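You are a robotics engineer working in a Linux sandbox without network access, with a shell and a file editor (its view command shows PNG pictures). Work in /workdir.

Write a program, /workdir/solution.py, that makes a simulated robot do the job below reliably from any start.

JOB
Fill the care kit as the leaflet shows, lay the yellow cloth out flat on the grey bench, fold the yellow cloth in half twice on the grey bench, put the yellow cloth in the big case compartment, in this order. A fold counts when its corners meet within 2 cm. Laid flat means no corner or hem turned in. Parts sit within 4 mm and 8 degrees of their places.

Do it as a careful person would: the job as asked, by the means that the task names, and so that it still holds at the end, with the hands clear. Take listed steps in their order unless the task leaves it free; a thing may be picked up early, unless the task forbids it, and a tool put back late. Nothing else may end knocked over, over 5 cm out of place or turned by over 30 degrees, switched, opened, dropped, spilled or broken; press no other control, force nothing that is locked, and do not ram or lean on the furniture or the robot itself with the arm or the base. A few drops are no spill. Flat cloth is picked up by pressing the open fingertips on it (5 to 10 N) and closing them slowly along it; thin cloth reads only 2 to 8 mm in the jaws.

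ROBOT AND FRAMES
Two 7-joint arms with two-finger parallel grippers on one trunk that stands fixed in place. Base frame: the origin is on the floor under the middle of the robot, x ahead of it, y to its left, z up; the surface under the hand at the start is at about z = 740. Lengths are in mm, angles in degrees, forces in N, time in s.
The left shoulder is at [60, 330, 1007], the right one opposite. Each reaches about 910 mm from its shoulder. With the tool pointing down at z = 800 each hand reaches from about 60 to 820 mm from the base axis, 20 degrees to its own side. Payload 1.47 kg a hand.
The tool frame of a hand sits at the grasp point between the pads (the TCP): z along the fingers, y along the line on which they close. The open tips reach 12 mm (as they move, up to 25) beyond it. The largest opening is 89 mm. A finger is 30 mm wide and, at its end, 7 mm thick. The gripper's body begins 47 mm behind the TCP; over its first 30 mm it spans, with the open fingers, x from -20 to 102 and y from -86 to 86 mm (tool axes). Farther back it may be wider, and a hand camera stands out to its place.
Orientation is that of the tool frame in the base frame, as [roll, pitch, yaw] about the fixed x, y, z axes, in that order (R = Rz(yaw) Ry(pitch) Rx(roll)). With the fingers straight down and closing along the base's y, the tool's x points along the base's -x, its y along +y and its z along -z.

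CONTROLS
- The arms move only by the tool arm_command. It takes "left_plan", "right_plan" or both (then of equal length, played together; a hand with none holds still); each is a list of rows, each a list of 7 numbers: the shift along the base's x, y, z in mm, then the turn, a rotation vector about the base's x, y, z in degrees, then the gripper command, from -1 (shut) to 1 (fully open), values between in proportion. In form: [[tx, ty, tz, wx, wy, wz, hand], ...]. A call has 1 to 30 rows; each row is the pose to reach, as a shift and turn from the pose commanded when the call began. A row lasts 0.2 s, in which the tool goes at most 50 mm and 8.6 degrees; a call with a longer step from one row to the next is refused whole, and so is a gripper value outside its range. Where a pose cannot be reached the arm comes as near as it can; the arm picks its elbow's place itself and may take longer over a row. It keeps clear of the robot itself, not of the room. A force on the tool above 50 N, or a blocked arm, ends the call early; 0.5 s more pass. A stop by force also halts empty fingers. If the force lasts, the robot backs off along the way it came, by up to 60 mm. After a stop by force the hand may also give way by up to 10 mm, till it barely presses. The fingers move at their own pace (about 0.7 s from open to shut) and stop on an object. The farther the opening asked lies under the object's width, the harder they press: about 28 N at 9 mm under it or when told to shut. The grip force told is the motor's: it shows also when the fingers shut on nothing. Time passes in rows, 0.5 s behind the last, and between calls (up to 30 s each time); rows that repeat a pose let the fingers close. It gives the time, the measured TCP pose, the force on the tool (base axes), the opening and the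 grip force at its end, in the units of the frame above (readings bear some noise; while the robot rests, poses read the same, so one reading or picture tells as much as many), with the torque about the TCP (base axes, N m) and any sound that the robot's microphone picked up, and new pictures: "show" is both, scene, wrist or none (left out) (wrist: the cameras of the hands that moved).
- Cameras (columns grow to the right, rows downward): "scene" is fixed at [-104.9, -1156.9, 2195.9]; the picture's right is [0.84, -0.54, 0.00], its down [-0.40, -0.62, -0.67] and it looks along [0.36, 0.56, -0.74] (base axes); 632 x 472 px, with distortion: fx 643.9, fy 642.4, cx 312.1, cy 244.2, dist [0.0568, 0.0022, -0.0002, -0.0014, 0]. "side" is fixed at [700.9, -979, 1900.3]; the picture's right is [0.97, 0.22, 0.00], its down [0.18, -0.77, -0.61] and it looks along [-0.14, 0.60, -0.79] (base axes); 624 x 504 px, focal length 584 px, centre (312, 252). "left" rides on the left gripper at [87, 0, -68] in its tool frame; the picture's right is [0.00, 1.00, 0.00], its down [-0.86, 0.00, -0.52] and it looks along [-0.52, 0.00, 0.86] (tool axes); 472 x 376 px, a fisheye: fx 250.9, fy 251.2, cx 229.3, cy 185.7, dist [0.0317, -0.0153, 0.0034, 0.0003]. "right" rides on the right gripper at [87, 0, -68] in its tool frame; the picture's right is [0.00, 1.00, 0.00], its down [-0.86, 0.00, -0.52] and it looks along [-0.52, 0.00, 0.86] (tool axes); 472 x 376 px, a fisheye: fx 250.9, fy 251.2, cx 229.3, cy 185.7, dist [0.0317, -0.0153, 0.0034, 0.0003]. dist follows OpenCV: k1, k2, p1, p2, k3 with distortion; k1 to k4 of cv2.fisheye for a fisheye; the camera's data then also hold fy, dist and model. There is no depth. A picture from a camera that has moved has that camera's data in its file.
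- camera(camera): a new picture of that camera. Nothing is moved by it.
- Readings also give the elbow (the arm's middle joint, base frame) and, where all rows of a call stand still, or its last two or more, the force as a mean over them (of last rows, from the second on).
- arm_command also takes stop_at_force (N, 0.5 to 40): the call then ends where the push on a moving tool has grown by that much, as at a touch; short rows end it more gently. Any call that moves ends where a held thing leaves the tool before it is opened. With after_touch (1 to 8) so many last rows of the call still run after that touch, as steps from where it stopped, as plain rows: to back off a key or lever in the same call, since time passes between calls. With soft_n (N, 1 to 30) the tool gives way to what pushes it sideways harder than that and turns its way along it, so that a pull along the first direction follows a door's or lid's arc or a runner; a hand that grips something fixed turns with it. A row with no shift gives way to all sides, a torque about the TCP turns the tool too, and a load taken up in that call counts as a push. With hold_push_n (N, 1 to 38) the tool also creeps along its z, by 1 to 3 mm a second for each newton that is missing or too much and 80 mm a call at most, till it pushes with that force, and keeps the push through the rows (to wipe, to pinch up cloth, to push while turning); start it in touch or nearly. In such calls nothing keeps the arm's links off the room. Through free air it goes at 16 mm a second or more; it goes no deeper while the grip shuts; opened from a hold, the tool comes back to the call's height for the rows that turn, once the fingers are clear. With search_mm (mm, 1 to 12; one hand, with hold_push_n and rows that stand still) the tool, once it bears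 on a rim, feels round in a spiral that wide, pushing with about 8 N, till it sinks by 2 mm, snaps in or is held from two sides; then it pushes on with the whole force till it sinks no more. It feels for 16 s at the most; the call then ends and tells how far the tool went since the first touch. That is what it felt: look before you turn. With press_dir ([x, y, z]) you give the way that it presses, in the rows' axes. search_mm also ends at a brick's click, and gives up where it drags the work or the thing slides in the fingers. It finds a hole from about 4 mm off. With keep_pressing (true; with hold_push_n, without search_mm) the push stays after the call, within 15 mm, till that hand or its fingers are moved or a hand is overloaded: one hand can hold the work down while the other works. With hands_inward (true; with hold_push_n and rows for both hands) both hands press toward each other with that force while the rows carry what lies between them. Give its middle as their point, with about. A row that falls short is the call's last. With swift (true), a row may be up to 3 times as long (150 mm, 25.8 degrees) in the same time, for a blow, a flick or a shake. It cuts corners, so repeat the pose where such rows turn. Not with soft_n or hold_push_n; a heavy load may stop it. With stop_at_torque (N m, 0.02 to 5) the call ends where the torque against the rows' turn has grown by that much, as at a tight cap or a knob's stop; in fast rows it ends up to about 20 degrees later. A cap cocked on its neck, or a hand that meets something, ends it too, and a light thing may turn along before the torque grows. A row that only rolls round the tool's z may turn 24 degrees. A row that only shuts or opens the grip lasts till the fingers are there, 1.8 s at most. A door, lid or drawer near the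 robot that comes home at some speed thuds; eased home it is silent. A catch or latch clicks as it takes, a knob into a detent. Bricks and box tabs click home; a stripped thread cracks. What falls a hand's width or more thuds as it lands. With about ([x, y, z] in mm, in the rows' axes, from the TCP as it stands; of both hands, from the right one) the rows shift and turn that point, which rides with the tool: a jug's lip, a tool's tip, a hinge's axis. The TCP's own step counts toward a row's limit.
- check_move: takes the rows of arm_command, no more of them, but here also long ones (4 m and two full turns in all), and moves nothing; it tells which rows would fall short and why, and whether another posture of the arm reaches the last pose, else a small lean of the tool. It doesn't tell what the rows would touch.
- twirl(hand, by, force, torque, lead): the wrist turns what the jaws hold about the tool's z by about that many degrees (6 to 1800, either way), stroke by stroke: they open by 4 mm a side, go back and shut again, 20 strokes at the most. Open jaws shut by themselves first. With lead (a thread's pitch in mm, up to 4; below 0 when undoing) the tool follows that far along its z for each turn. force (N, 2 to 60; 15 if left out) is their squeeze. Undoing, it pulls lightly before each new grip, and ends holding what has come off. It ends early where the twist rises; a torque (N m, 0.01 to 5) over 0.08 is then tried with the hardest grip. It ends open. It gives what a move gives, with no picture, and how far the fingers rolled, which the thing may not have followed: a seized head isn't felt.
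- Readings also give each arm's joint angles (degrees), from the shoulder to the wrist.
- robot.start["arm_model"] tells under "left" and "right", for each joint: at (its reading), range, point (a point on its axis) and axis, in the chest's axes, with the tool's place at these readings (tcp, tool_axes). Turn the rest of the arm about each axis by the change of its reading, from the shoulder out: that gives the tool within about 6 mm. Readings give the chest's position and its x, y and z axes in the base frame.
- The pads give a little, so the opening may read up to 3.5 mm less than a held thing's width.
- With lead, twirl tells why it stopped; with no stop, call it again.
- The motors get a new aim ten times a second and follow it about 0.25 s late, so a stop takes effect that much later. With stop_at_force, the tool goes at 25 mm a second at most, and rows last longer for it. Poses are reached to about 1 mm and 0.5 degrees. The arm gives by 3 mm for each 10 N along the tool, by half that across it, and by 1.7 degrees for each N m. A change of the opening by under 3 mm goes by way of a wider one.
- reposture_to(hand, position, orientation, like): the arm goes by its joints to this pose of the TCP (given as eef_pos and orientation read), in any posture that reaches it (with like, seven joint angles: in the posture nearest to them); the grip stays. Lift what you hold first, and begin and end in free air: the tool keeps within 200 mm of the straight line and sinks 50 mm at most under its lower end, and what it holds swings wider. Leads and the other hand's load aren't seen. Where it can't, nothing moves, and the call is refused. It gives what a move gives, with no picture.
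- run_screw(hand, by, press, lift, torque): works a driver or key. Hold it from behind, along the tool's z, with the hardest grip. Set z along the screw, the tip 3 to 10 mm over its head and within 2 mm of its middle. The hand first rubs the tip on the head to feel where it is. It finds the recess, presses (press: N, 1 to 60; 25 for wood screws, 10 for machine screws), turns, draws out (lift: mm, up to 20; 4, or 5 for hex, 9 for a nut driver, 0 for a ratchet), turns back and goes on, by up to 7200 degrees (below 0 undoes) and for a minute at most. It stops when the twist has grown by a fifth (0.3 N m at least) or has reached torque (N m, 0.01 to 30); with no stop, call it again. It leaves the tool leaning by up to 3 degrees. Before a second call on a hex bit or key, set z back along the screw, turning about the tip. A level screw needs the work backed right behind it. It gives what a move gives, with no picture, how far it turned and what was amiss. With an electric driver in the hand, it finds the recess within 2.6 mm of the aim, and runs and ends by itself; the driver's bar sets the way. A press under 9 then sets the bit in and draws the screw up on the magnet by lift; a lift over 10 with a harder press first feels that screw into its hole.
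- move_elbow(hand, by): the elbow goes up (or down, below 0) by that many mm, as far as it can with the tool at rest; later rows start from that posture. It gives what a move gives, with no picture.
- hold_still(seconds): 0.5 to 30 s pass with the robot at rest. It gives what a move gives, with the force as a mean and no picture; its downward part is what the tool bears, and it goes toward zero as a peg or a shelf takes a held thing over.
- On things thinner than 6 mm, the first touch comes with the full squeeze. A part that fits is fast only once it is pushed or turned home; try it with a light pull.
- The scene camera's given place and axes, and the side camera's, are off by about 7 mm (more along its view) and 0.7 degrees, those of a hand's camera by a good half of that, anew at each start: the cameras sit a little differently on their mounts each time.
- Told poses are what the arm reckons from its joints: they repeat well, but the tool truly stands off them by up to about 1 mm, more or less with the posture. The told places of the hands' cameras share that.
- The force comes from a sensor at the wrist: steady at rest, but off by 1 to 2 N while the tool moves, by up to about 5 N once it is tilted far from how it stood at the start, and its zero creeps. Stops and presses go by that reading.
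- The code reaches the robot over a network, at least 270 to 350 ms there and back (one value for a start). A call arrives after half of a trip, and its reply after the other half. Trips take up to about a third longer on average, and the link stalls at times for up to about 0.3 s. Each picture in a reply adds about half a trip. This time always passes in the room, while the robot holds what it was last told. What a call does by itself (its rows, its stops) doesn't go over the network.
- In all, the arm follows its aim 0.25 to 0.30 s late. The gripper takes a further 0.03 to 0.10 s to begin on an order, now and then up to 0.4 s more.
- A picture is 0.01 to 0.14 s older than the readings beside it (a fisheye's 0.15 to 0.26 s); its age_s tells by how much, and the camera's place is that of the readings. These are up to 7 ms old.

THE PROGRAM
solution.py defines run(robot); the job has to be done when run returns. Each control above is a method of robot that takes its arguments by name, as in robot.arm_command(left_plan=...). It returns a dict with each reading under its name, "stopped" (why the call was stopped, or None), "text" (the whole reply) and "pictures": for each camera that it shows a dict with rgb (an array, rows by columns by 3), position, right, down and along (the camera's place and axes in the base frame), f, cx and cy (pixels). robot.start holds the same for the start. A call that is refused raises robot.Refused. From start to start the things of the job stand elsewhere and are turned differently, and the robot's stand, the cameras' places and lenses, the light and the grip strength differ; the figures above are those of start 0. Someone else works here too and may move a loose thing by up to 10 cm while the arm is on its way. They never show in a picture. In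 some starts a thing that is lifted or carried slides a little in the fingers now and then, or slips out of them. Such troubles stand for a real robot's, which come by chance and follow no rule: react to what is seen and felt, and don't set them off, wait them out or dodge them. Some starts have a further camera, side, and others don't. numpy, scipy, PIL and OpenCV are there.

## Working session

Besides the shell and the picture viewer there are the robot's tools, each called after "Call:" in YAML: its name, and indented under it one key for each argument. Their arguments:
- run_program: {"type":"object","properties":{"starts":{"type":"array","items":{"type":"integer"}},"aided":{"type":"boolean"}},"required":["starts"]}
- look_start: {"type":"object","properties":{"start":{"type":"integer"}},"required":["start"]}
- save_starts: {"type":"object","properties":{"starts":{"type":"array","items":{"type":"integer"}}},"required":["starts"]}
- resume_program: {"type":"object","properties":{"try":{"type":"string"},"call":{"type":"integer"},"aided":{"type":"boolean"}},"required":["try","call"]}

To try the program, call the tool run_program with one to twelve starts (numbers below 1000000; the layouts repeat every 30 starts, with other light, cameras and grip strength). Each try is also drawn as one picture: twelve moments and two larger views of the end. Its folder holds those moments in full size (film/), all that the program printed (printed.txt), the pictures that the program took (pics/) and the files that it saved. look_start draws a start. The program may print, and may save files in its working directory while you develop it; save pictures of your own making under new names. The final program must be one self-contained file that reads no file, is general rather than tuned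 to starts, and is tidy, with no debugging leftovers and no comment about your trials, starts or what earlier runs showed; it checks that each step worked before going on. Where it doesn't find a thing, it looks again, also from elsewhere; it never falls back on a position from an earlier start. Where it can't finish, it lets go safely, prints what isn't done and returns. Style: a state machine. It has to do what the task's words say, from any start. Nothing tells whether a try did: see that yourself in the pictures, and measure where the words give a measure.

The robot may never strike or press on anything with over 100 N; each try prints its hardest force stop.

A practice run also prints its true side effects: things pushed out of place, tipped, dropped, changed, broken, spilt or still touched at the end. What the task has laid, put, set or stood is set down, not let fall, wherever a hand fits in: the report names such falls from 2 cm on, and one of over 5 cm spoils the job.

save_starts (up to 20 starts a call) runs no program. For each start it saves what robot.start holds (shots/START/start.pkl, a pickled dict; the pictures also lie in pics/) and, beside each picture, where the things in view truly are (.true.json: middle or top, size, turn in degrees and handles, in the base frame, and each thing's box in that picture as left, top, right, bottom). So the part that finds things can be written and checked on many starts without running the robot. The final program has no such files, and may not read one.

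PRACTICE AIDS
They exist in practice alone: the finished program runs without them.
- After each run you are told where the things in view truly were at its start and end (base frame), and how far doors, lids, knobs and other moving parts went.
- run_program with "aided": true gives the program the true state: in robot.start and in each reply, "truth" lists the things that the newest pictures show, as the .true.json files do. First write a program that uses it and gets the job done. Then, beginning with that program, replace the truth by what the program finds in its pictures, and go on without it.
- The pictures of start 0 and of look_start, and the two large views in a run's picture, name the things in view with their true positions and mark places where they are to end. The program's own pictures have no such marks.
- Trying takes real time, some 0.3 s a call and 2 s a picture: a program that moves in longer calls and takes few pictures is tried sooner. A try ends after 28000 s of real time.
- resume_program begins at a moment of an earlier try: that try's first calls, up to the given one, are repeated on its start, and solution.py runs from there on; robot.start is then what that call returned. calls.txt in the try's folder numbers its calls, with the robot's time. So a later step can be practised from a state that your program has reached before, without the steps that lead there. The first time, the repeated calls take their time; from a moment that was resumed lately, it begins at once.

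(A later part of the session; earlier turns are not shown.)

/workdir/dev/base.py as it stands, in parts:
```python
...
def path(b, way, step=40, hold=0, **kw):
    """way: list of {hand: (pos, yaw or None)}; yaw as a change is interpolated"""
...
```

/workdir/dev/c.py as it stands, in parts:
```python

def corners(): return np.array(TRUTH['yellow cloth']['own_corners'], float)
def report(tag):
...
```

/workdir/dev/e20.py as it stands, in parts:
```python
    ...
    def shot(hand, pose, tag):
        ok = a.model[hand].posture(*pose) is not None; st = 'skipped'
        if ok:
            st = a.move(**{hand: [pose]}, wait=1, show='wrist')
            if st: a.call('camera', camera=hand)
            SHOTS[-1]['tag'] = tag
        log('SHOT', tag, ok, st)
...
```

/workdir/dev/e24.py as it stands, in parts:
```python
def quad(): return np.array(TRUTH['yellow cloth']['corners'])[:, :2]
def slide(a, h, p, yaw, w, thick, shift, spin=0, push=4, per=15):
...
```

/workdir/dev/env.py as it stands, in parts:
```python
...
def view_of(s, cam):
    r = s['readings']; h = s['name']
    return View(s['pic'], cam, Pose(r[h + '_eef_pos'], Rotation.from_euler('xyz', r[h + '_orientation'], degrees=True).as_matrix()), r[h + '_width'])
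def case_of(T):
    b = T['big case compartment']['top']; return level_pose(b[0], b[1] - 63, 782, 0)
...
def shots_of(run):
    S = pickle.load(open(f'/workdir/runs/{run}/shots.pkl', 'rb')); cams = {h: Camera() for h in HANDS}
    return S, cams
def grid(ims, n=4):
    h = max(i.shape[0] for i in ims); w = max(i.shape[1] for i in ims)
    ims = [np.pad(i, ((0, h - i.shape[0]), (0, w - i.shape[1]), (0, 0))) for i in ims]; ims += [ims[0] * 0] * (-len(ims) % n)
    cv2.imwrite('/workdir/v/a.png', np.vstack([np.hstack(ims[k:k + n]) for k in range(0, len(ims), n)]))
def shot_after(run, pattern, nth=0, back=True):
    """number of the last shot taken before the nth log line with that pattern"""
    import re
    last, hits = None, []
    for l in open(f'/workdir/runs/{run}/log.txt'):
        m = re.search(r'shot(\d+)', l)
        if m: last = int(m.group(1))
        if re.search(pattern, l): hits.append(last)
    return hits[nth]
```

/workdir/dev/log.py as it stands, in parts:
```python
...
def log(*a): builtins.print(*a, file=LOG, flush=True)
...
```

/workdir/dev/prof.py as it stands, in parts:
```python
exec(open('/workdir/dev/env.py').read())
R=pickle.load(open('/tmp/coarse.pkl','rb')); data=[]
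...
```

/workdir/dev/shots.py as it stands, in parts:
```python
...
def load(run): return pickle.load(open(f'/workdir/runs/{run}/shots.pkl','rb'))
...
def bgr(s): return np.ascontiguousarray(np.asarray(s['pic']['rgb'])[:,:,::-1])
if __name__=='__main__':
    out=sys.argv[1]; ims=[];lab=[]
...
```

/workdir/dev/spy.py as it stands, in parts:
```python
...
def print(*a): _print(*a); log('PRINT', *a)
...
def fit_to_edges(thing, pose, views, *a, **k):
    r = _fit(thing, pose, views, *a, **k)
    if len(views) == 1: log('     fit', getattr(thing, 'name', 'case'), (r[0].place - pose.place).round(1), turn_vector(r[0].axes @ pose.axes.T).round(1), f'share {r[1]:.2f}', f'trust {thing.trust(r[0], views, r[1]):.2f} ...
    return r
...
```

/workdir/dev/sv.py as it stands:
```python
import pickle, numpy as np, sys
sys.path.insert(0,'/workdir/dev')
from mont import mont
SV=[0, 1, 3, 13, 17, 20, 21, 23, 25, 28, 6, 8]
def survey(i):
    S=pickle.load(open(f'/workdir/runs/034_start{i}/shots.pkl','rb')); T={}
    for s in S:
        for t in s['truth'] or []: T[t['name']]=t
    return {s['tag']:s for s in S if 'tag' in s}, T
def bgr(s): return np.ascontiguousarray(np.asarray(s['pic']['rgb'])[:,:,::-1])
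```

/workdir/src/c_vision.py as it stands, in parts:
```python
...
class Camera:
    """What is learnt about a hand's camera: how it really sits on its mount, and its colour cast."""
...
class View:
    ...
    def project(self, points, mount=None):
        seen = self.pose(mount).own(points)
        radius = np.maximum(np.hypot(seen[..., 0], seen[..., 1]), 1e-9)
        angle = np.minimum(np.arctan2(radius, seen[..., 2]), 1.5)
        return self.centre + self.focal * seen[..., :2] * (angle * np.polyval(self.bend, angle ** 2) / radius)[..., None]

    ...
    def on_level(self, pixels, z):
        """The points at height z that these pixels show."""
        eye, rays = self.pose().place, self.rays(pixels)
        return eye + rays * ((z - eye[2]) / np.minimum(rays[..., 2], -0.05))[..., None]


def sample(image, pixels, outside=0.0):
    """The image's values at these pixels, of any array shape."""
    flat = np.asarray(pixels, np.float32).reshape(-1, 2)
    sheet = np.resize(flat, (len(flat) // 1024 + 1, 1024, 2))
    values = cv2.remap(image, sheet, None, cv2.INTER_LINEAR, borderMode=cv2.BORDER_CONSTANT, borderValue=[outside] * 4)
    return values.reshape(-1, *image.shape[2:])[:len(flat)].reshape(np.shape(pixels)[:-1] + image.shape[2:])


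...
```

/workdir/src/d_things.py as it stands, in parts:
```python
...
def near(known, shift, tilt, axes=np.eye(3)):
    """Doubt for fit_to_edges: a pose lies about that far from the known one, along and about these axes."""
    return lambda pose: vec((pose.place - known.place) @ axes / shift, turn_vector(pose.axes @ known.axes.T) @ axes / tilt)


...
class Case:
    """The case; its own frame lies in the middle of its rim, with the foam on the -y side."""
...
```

```bash
cd /workdir; cat > dev/t1.py <<'EOF'
exec(open('/workdir/dev/env.py').read())
ims = []; LEFT = {}
for i in SV:
    S, T = survey(i); cam = Camera(); view_of(S['h0'], cam); C = case_of(T); shape = Case()
    V = [view_of(S[t], cam) for t in ('l0', 'l1') if t in S]
    C2, q = fit_to_edges(shape, C, V, near(C, 0.3, 0.05), (10, 5, 3, 2), True)
    c = np.array(T['yellow cloth']['own_corners'], float)
    print(i, len(V), round(q, 2), cam.mount.round(2), (C2.place - C.place).round(1))
    LEFT[i] = cam
    for tag in ('h0', 'h1'):
        v = view_of(S[tag], cam); m = c.mean(0)
        g = np.mgrid[-165:165:1.0, -165:165:1.0]; P = np.stack([m[0] + 20 - g[0], m[1] + 30 - g[1], 0 * g[0] + 741], -1)
        im = np.clip(sample(v.rgb, v.project(P)), 0, 255).astype(np.uint8)[:, :, ::-1].copy()
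        for k, p in enumerate(c):
            p = v.on_level(v.project(p), 741); px = (int(165 - (p[1] - m[1] - 30)), int(165 - (p[0] - m[0] - 20)))
            cv2.circle(im, px, 2, (0, 0, 255), -1); cv2.putText(im, str(k), (px[0] + 4, px[1] - 4), 0, 0.4, (255, 0, 0), 1)
        cv2.putText(im, f'{i} {tag}', (3, 14), 0, 0.5, (255, 255, 255), 1)
        if tag == 'h0' or i in (0, 1, 3): ims.append(im)
grid(ims, 5)
EOF
OMP_NUM_THREADS=1 python3 dev/t1.py
```

```text
0 1 1.0 [-3.77 -1.48  4.86  0.08 -0.29  0.06] [0. 0. 0.]
1 2 0.89 [ 1.15 -0.73  8.54 -0.09 -0.35  0.18] [-0.1 -0.2  0. ]
3 2 1.0 [-1.61 -0.61 -7.43 -0.51 -0.08  0.27] [-0. -0. -0.]
13 2 1.0 [ 0.73 -0.23  0.69 -0.44 -0.16  0.62] [ 0.1 -0.2  0. ]
17 1 1.0 [-0.83  0.75 18.68 -0.15 -0.04  0.02] [0. 0. 0.]
20 2 1.0 [ 0.16 -3.11  0.55 -0.24  0.35  0.  ] [0.1 0.1 0. ]
21 2 1.0 [ 1.98  0.98  4.67  0.01  0.01 -0.  ] [ 0. -0.  0.]
23 2 1.0 [-0.61 -2.19 11.83  0.14  0.3  -0.15] [0. 0. 0.]
25 2 1.0 [ 6.07  2.25  3.41 -0.39 -0.05  0.38] [-0.1 -0.2  0. ]
28 2 0.91 [ 2.81 -4.1   5.53 -0.54  0.5   0.36] [ 0.1 -0.   0. ]
6 2 1.0 [-3.05 -1.33 -0.12 -0.4   0.37  0.05] [0.1 0.1 0. ]
8 2 1.0 [-0.51  4.34  0.92 -0.37  0.22 -0.23] [ 0.   0.1 -0. ]
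```

View /workdir/v/a.png

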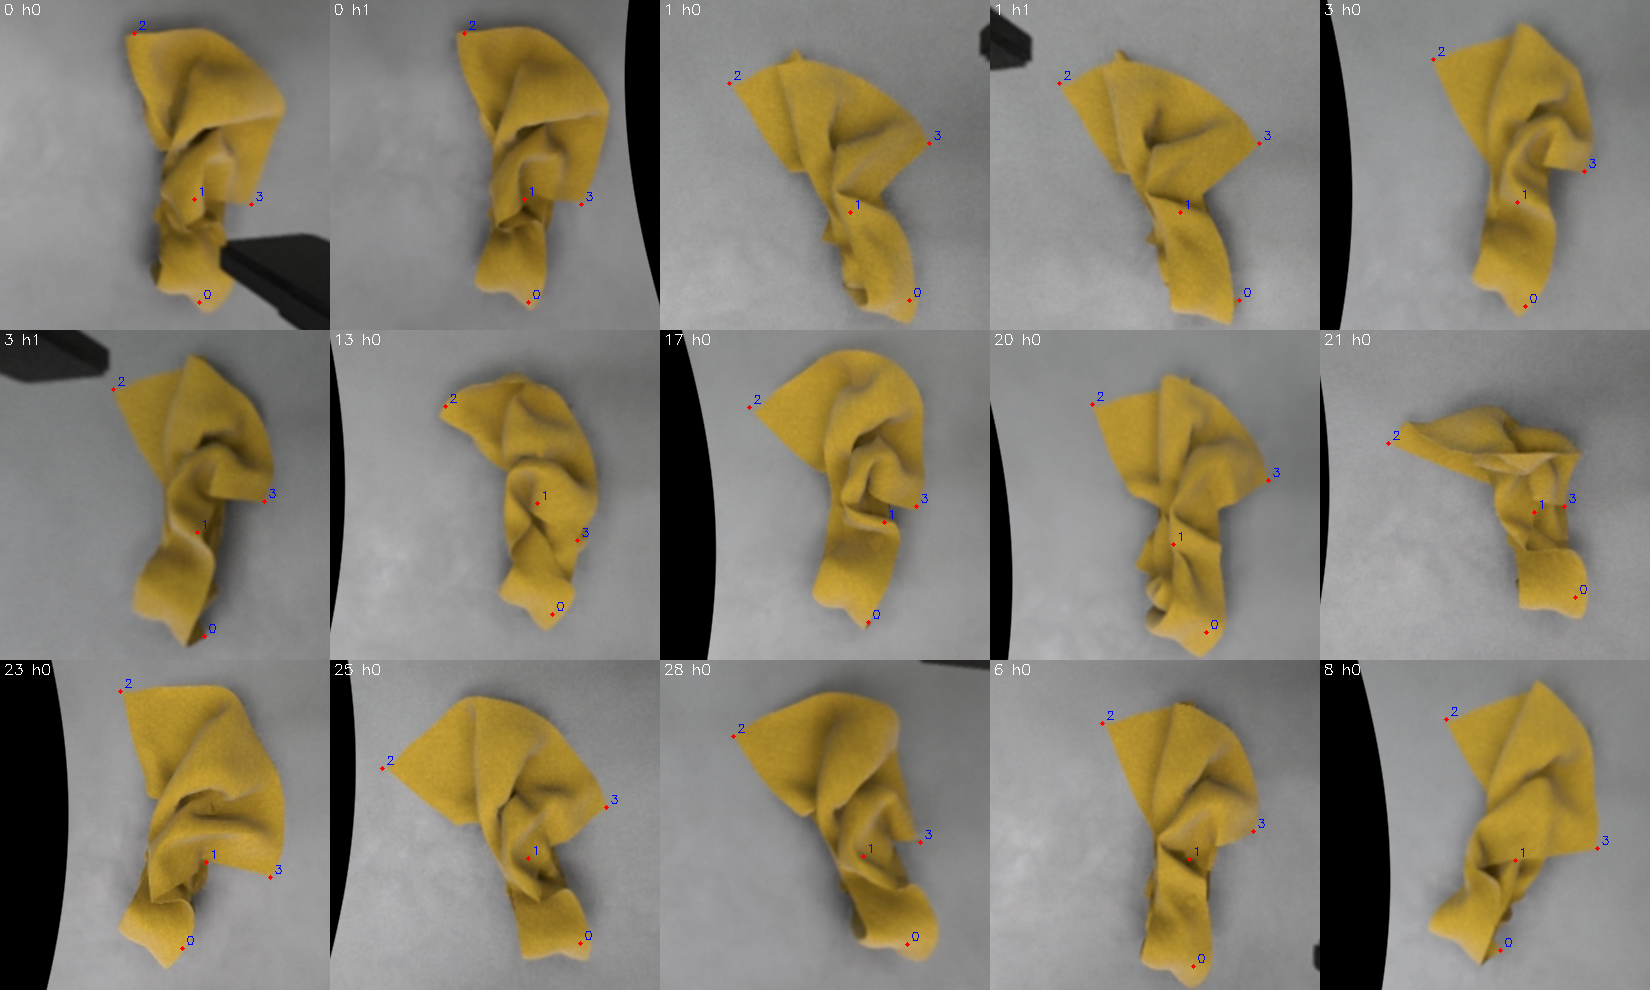

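```bash
cd /workdir; cat > dev/t2.py <<'EOF'
exec(open('/workdir/dev/env.py').read())
import re
def cases(pattern, runs=('021', '022', '026')):
    for d in sorted(glob.glob('/workdir/runs/0*')):
        r = os.path.basename(d)
        if r[:3] not in runs or not os.path.exists(d + '/shots.pkl'): continue
        last, hits = None, []
        for l in open(d + '/log.txt'):
            m = re.search(r'shot(\d+)', l)
            if m: last = int(m.group(1))
            if re.search(pattern, l): hits.append(last)
        if hits:
            S = pickle.load(open(d + '/shots.pkl', 'rb'))
            for n in hits:
                t = [t for t in S[n]['truth'] if t['name'] == 'yellow cloth']
                if t: yield r, S[n], t[0]
def top(v, t, label, half=200, n=200):
    c = np.array(t['own_corners'], float); m = (c.min(0) + c.max(0)) / 2; g = np.mgrid[-half:half:n * 1j, -half:half:n * 1j]
    P = np.stack([m[0] - g[0], m[1] - g[1], 0 * g[0] + 741], -1)
    im = np.clip(sample(v.rgb, v.project(P)), 0, 255).astype(np.uint8)[:, :, ::-1].copy()
    px = lambda p: (int((half - (p[1] - m[1])) * n / 2 / half), int((half - (p[0] - m[0])) * n / 2 / half))
    for k, p in enumerate(c): cv2.circle(im, px(v.on_level(v.project(p), 741)), 2, (0, 0, 255), -1)
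    cv2.putText(im, label, (3, 11), 0, 0.4, (255, 255, 255), 1)
    return im, px
if __name__ == '__main__':
    grid([top(view_of(s, Camera()), t, f"{r[1:3]}/{r[9:]} {t['lies_open']}")[0] for r, s, t in cases(sys.argv[1], sys.argv[2].split(','))][:48], 8)
EOF
OMP_NUM_THREADS=1 python3 dev/t2.py "CLOTH flat1" 019,020,021,022,026
```

```text
(no output)
```

View /workdir/v/a.png

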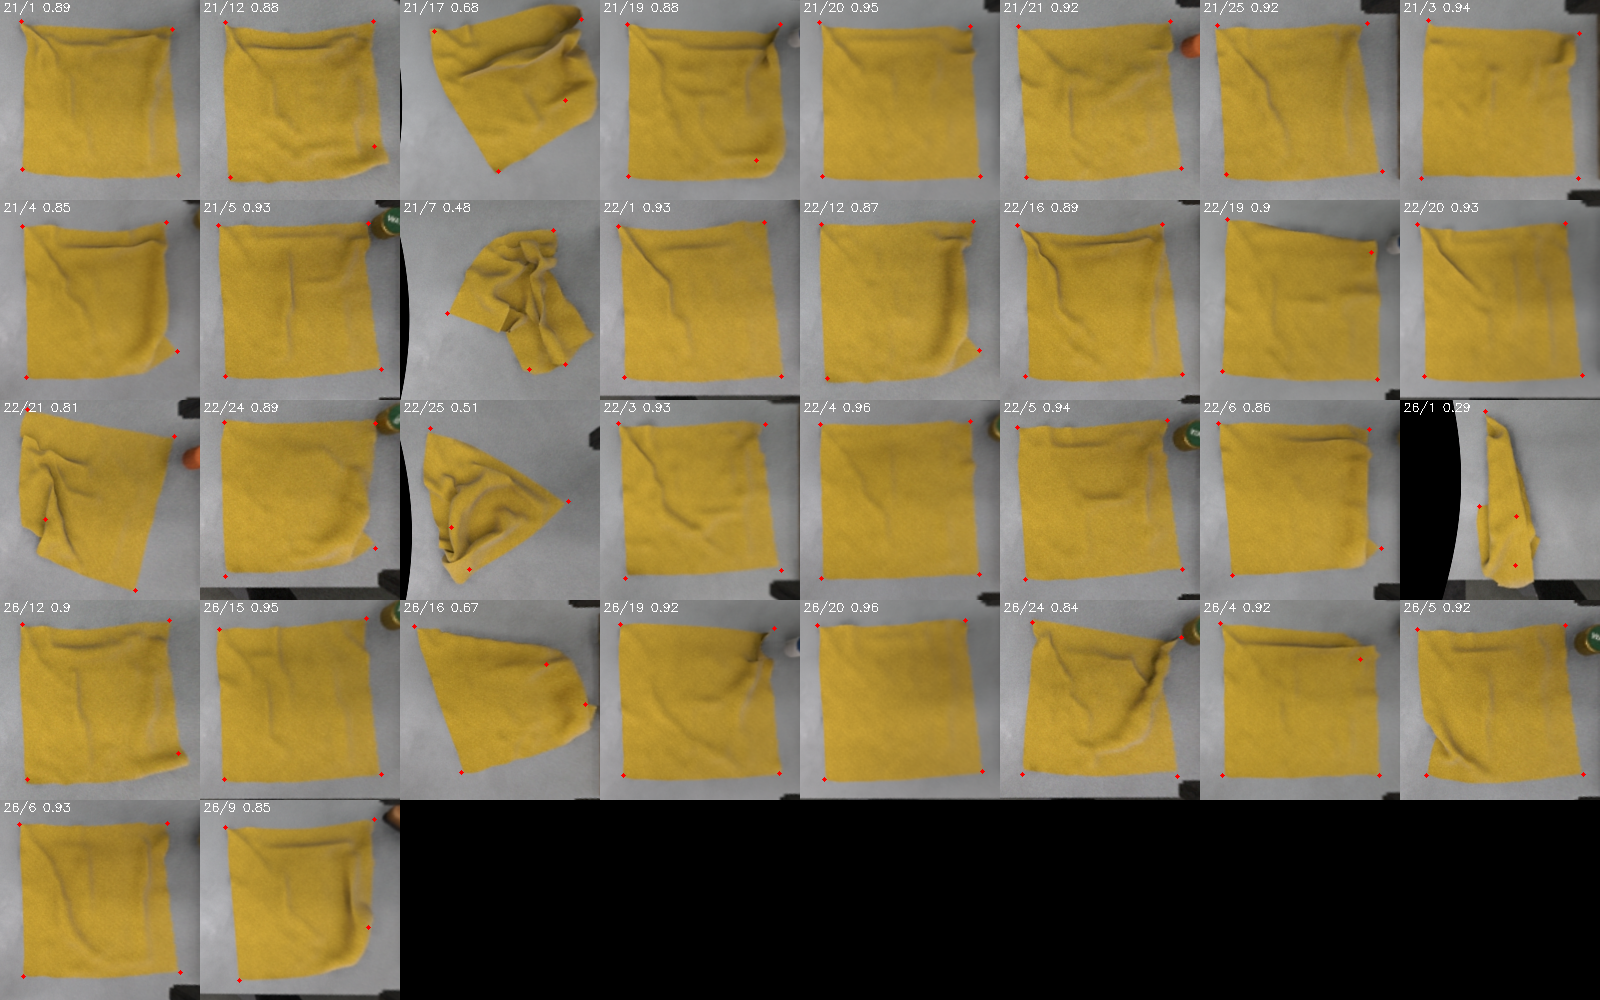

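```bash
cd /workdir; ls; wc -l src/*.py dev/*.py; cat src/a_geometry.py src/b_motion.py
```

```text
dev
mk
mkx
pics
runs
shots
solution.py
src
start0
v
   115 src/a_geometry.py
   167 src/b_motion.py
   205 src/c_vision.py
   288 src/d_things.py
   139 src/e_grips.py
    74 src/g_worker.py
   268 src/h_kit.py
    17 src/z_run.py
    95 dev/base.py
    98 dev/c.py
    20 dev/camu.py
    24 dev/e1.py
    15 dev/e10.py
    29 dev/e11.py
    37 dev/e12.py
    52 dev/e13.py
    71 dev/e14.py
    17 dev/e15.py
    64 dev/e16.py
    28 dev/e17.py
    25 dev/e18.py
    29 dev/e19.py
    13 dev/e2.py
    37 dev/e20.py
    42 dev/e21.py
    29 dev/e22.py
    23 dev/e23.py
    46 dev/e24.py
    17 dev/e25.py
    42 dev/e3.py
    22 dev/e4.py
    23 dev/e5.py
   111 dev/e6.py
    17 dev/e7.py
    17 dev/e8.py
    32 dev/e9.py
    45 dev/env.py
     3 dev/kitonly.py
    20 dev/lay.py
    34 dev/log.py
    37 dev/mock.py
    49 dev/mock2.py
    16 dev/mont.py
    39 dev/prof.py
    23 dev/shots.py
     7 dev/show.py
    35 dev/spy.py
     9 dev/sub.py
    10 dev/sum.py
    10 dev/sv.py
    19 dev/t1.py
    26 dev/t2.py
     8 dev/trail.py
     6 dev/truth.py
  2744 total
import time
from collections import Counter
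from dataclasses import dataclass
from itertools import product

import cv2
import numpy as np
from scipy import ndimage, optimize
from scipy.spatial.transform import Rotation

# Lengths are in mm, angles in degrees, forces in N; places are in the base frame.
BENCH_Z = 740.0
HANDS = ("left", "right")
UP = np.array([0.0, 0.0, 1.0])
FULLY_OPEN = 88.8
HOVER_Z = BENCH_Z + 140


class Trouble(Exception):
    """A step did not work; the state that began it decides what comes next."""


# ------------------------------------------------------------------ geometry

def vec(*parts):
    return np.hstack(parts).astype(float)


def norm(v):
    return np.linalg.norm(v, axis=-1)


def unit(v):
    v = np.asarray(v, float)
    return v / np.maximum(norm(v), 1e-9)[..., None]


def turn(rotation_vector):
    return Rotation.from_rotvec(rotation_vector, degrees=True).as_matrix()


def turn_vector(matrix):
    return Rotation.from_matrix(matrix).as_rotvec(degrees=True)


def swing(a, b):
    """The shortest turn that takes direction a to direction b."""
    axis = np.cross(a, b)
    return turn(unit(axis) * np.degrees(np.arctan2(norm(axis), np.dot(a, b))))


def angle_between(a, b):
    return np.degrees(np.arccos(np.clip(np.sum(unit(a) * unit(b), axis=-1), -1, 1)))


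def bearing(v):
    return np.degrees(np.arctan2(v[1], v[0]))


def toward(angle):
    return np.array([np.cos(np.radians(angle)), np.sin(np.radians(angle))])


def wrap(angle, period=360.0):
    return (angle + period / 2) % period - period / 2


def down(yaw, lean=(0.0, 0.0)):
    """Tool axes with the fingers down. The camera rides on the side opposite to the yaw's
    direction; the fingertips are swung along the level vector lean by its length in degrees."""
    return turn([lean[1], -lean[0], 0]) @ turn([0, 0, yaw]) @ np.diag([-1.0, 1.0, -1.0])


def yaw_and_lean(axes):
    lean = swing(-UP, axes[:, 2])
    about = turn_vector(lean)
    return bearing(-(lean.T @ axes)[:, 0]), np.array([-about[1], about[0]])


class Pose:
    """A place with axes; pose(points) takes a thing's own points to the frame in which it stands."""

    def __init__(self, place=(0, 0, 0), axes=np.eye(3)):
        self.place, self.axes = np.array(place, float), np.array(axes, float)

    def __call__(self, points):
        return np.asarray(points, float) @ self.axes.T + self.place

    def __matmul__(self, other):
        return Pose(self(other.place), self.axes @ other.axes)

    def __iter__(self):
        return iter((self.place, self.axes))

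    def own(self, points):
        return (np.asarray(points, float) - self.place) @ self.axes

    def inverse(self):
        return Pose(self.own([0, 0, 0]), self.axes.T)

    def raised(self, by):
        return Pose(self.place + by * UP, self.axes)

    def moved(self, change):
        """Shifted by change[:3] and turned about its place by the rotation vector change[3:]."""
        return Pose(self.place + change[:3], turn(change[3:]) @ self.axes)


def level_pose(x, y, z, yaw):
    return Pose([x, y, z], turn([0, 0, yaw]))


def tip_reach(opening):
    """How far the fingertips stand out beyond the TCP."""
    return float(np.interp(opening, [0, 15, 30, 50, 70, 89], [25.0, 25.5, 25.1, 23.2, 19.1, 12.5]))


# ---------------------------------------------------------------------- arms

class ArmModel:
    """Kinematics of one arm, to tell beforehand what it can reach."""

    def __init__(self, start, hand):
        model = start["arm_model"][hand]
        chest, axes = np.array(start["chest position"]), np.array(start["chest axes"]).T
        self.at = np.array(model["at"])
        self.low, self.high = np.array(model["range"]).T
        self.points = chest + np.array(model["point"]) @ axes.T
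        self.axes = np.array(model["axis"]) @ axes.T
        self.tcp = chest + axes @ model["tcp"]
        self.tool = axes @ np.array(model["tool_axes"]).T
        self.shoulder = self.points[0]
        self.side = 1.0 if hand == "left" else -1.0

    def forward(self, joints):
        """The TCP, the tool's axes, and each joint's point and axis."""
        total, shift, points, axes = np.eye(3), np.zeros(3), [], []
        for point, axis, own in zip(self.points, self.axes, turn(self.axes * (joints - self.at)[:, None])):
            points.append(total @ point + shift)
            axes.append(total @ axis)
            total = total @ own
            shift = points[-1] - total @ point
        return total @ self.tcp + shift, total @ self.tool, np.array(points), np.array(axes)

    def solve(self, place, tool, joints, margin=4.0):
        """Joint angles near the given ones for a pose, with the elbow kept up; None if out of reach."""
        joints = np.array(joints, float)
        for _ in range(40):
            tcp, now, points, axes = self.forward(joints)
            miss = vec((place - tcp) / 5, turn_vector(tool @ now.T))
            if norm(miss) < 0.2:
                return joints
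            jacobian = np.vstack([np.cross(axes, tcp - points).T * np.radians(1) / 5, axes.T])
            inverse = jacobian.T @ np.linalg.inv(jacobian @ jacobian.T + 0.02 * np.eye(6))
            step = inverse @ miss
            joints = np.clip(joints + step * min(1.0, 20 / np.abs(step).max()), self.low + margin, self.high - margin)
        return None

    def heading(self, place):
        return bearing(place[:2] - self.shoulder[:2])

    def posture(self, place, tool):
        """The elbow-up posture for a pose, or None."""
        wrist = place - 247 * tool[:, 2]
        twist = (yaw_and_lean(tool)[0] - self.heading(wrist)) % 360
        seed = [-self.side * self.heading(wrist), 10, 0, 100, 0, 70, self.side * np.clip(twist - 180, -165, 165)]
        return self.solve(place, tool, seed)


class Arms:
    """Moves the hands through absolute poses and keeps the newest readings."""

    def __init__(self, robot):
        self.robot = robot
        self.readings = robot.start
        self.model = {hand: ArmModel(robot.start, hand) for hand in HANDS}
        self.asked = {hand: FULLY_OPEN if self.opening(hand) > 85 else 0.0 for hand in HANDS}

    def place(self, hand):
        return np.array(self.readings[hand + "_eef_pos"], float)

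    def tool(self, hand):
        return Rotation.from_euler("xyz", self.readings[hand + "_orientation"], degrees=True).as_matrix()

    def pose(self, hand):
        return Pose(self.place(hand), self.tool(hand))

    def opening(self, hand):
        return self.readings[hand + "_width"]

    def force(self, hand):
        return np.array(self.readings[hand + "_force"], float)

    def joints(self, hand):
        return np.array(self.readings[hand + "_joint angles"], float)

    def call(self, control, **arguments):
        try:
            reply = getattr(self.robot, control)(**arguments)
        except self.robot.Refused as refusal:
            raise Trouble(f"{control} was refused: {refusal}")
        if "left_eef_pos" in reply:
            self.readings = reply
        return reply

    def grip_value(self, hand):
        return float(np.clip(2 * self.asked[hand] / FULLY_OPEN - 1, -1, 1))

    def present_pose(self, hand):
        """Place, yaw and lean, the yaw counted as the last joint is wound."""
        model, place, tool = self.model[hand], self.place(hand), self.tool(hand)
        yaw, lean = yaw_and_lean(tool)
        wound = model.heading(place - 247 * tool[:, 2]) + 180 + model.side * self.joints(hand)[6]
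        return vec(place, wound + wrap(yaw - wound), lean)

    def wound_pose(self, hand, place, tool, before):
        """The same for a pose to come: the yaw is wound so that the last joint stays in its range."""
        if tool is None:
            return vec(place, before[3:])
        yaw, lean = yaw_and_lean(tool)
        heading = self.model[hand].heading(np.asarray(place) - 247 * tool[:, 2])
        near = before[3] + wrap(yaw - before[3])
        return vec(place, near if -12 < near - heading < 372 else heading + (yaw - heading) % 360, lean)

    def move(self, step=45.0, wait=0, turn_step=8.0, **options):
        """Takes left and/or right through lists of (place, tool axes or None), leg by leg together.
        Returns why it stopped early, or None."""
        legs = {hand: options.pop(hand) for hand in HANDS if hand in options}
        poses = {hand: [self.present_pose(hand)] for hand in legs}
        for leg in zip(*legs.values()):
            ends = {hand: self.wound_pose(hand, *goal, poses[hand][-1]) for hand, goal in zip(legs, leg)}
            changes = [ends[hand] - poses[hand][-1] for hand in legs]
            count = int(np.ceil(max(max(norm(c[:3]) / step, (abs(c[3]) + norm(c[4:])) / turn_step, 1) for c in changes)))
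            for hand in legs:
                poses[hand] += list(np.linspace(poses[hand][-1], ends[hand], count + 1)[1:])
        todo = {hand: poses[hand][1:] + poses[hand][-1:] * wait for hand in legs}
        while any(todo.values()):
            plans = {hand: self.rows_for(hand, todo[hand][:30]) for hand in legs}
            count = min(len(rows) for rows in plans.values())
            reply = self.call("arm_command", **{hand + "_plan": plans[hand][:count] for hand in legs}, **options)
            if reply["stopped"]:
                return reply["stopped"]
            for hand in legs:
                if norm(self.place(hand) - todo[hand][count - 1][:3]) > 12 or f"{hand} hand out of reach" in reply["text"]:
                    return f"the {hand} hand fell short"
                todo[hand] = todo[hand][count:]
        return None

    def rows_for(self, hand, poses):
        place, tool, yaw = self.place(hand), self.tool(hand), self.present_pose(hand)[3]
        rows = []
        for pose in poses:
            if abs(pose[3] - yaw) > 165:
                break
            rows.append([*map(float, pose[:3] - place), *map(float, turn_vector(down(pose[3], pose[4:]) @ tool.T)),
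                         self.grip_value(hand)])
        return rows

    def go(self, **legs_and_options):
        """Like move, for ways that have to be gone to their end."""
        stopped = self.move(**legs_and_options)
        if stopped:
            raise Trouble(stopped)

    def set_fingers(self, openings, steps=1, lead_in=0, **options):
        """Brings the fingers of some hands to these openings in some even steps, with the arms at rest."""
        plans = {}
        for hand, opening in openings.items():
            first = self.asked[hand] if self.asked[hand] > self.opening(hand) - 2 else self.opening(hand)
            plans[hand + "_plan"] = [[0] * 6 + [self.grip_value(hand)]] * lead_in
            for self.asked[hand] in np.linspace(first, opening, steps + 1)[1:]:
                plans[hand + "_plan"].append([0] * 6 + [self.grip_value(hand)])
            plans[hand + "_plan"].append([0] * 6 + [self.grip_value(hand)])
        return self.call("arm_command", **plans, **options)

    def reposture(self, hand, place, tool):
        """Brings an arm into its elbow-up posture; both ends have to lie in free air."""
        like = self.model[hand].posture(place, tool)
        if like is None:
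            raise Trouble(f"the {hand} arm has no posture for {np.round(place)}")
        self.call("reposture_to", hand=hand, position=list(map(float, place)), like=list(map(float, like)),
                  orientation=list(map(float, Rotation.from_matrix(tool).as_euler("xyz", degrees=True))))
```

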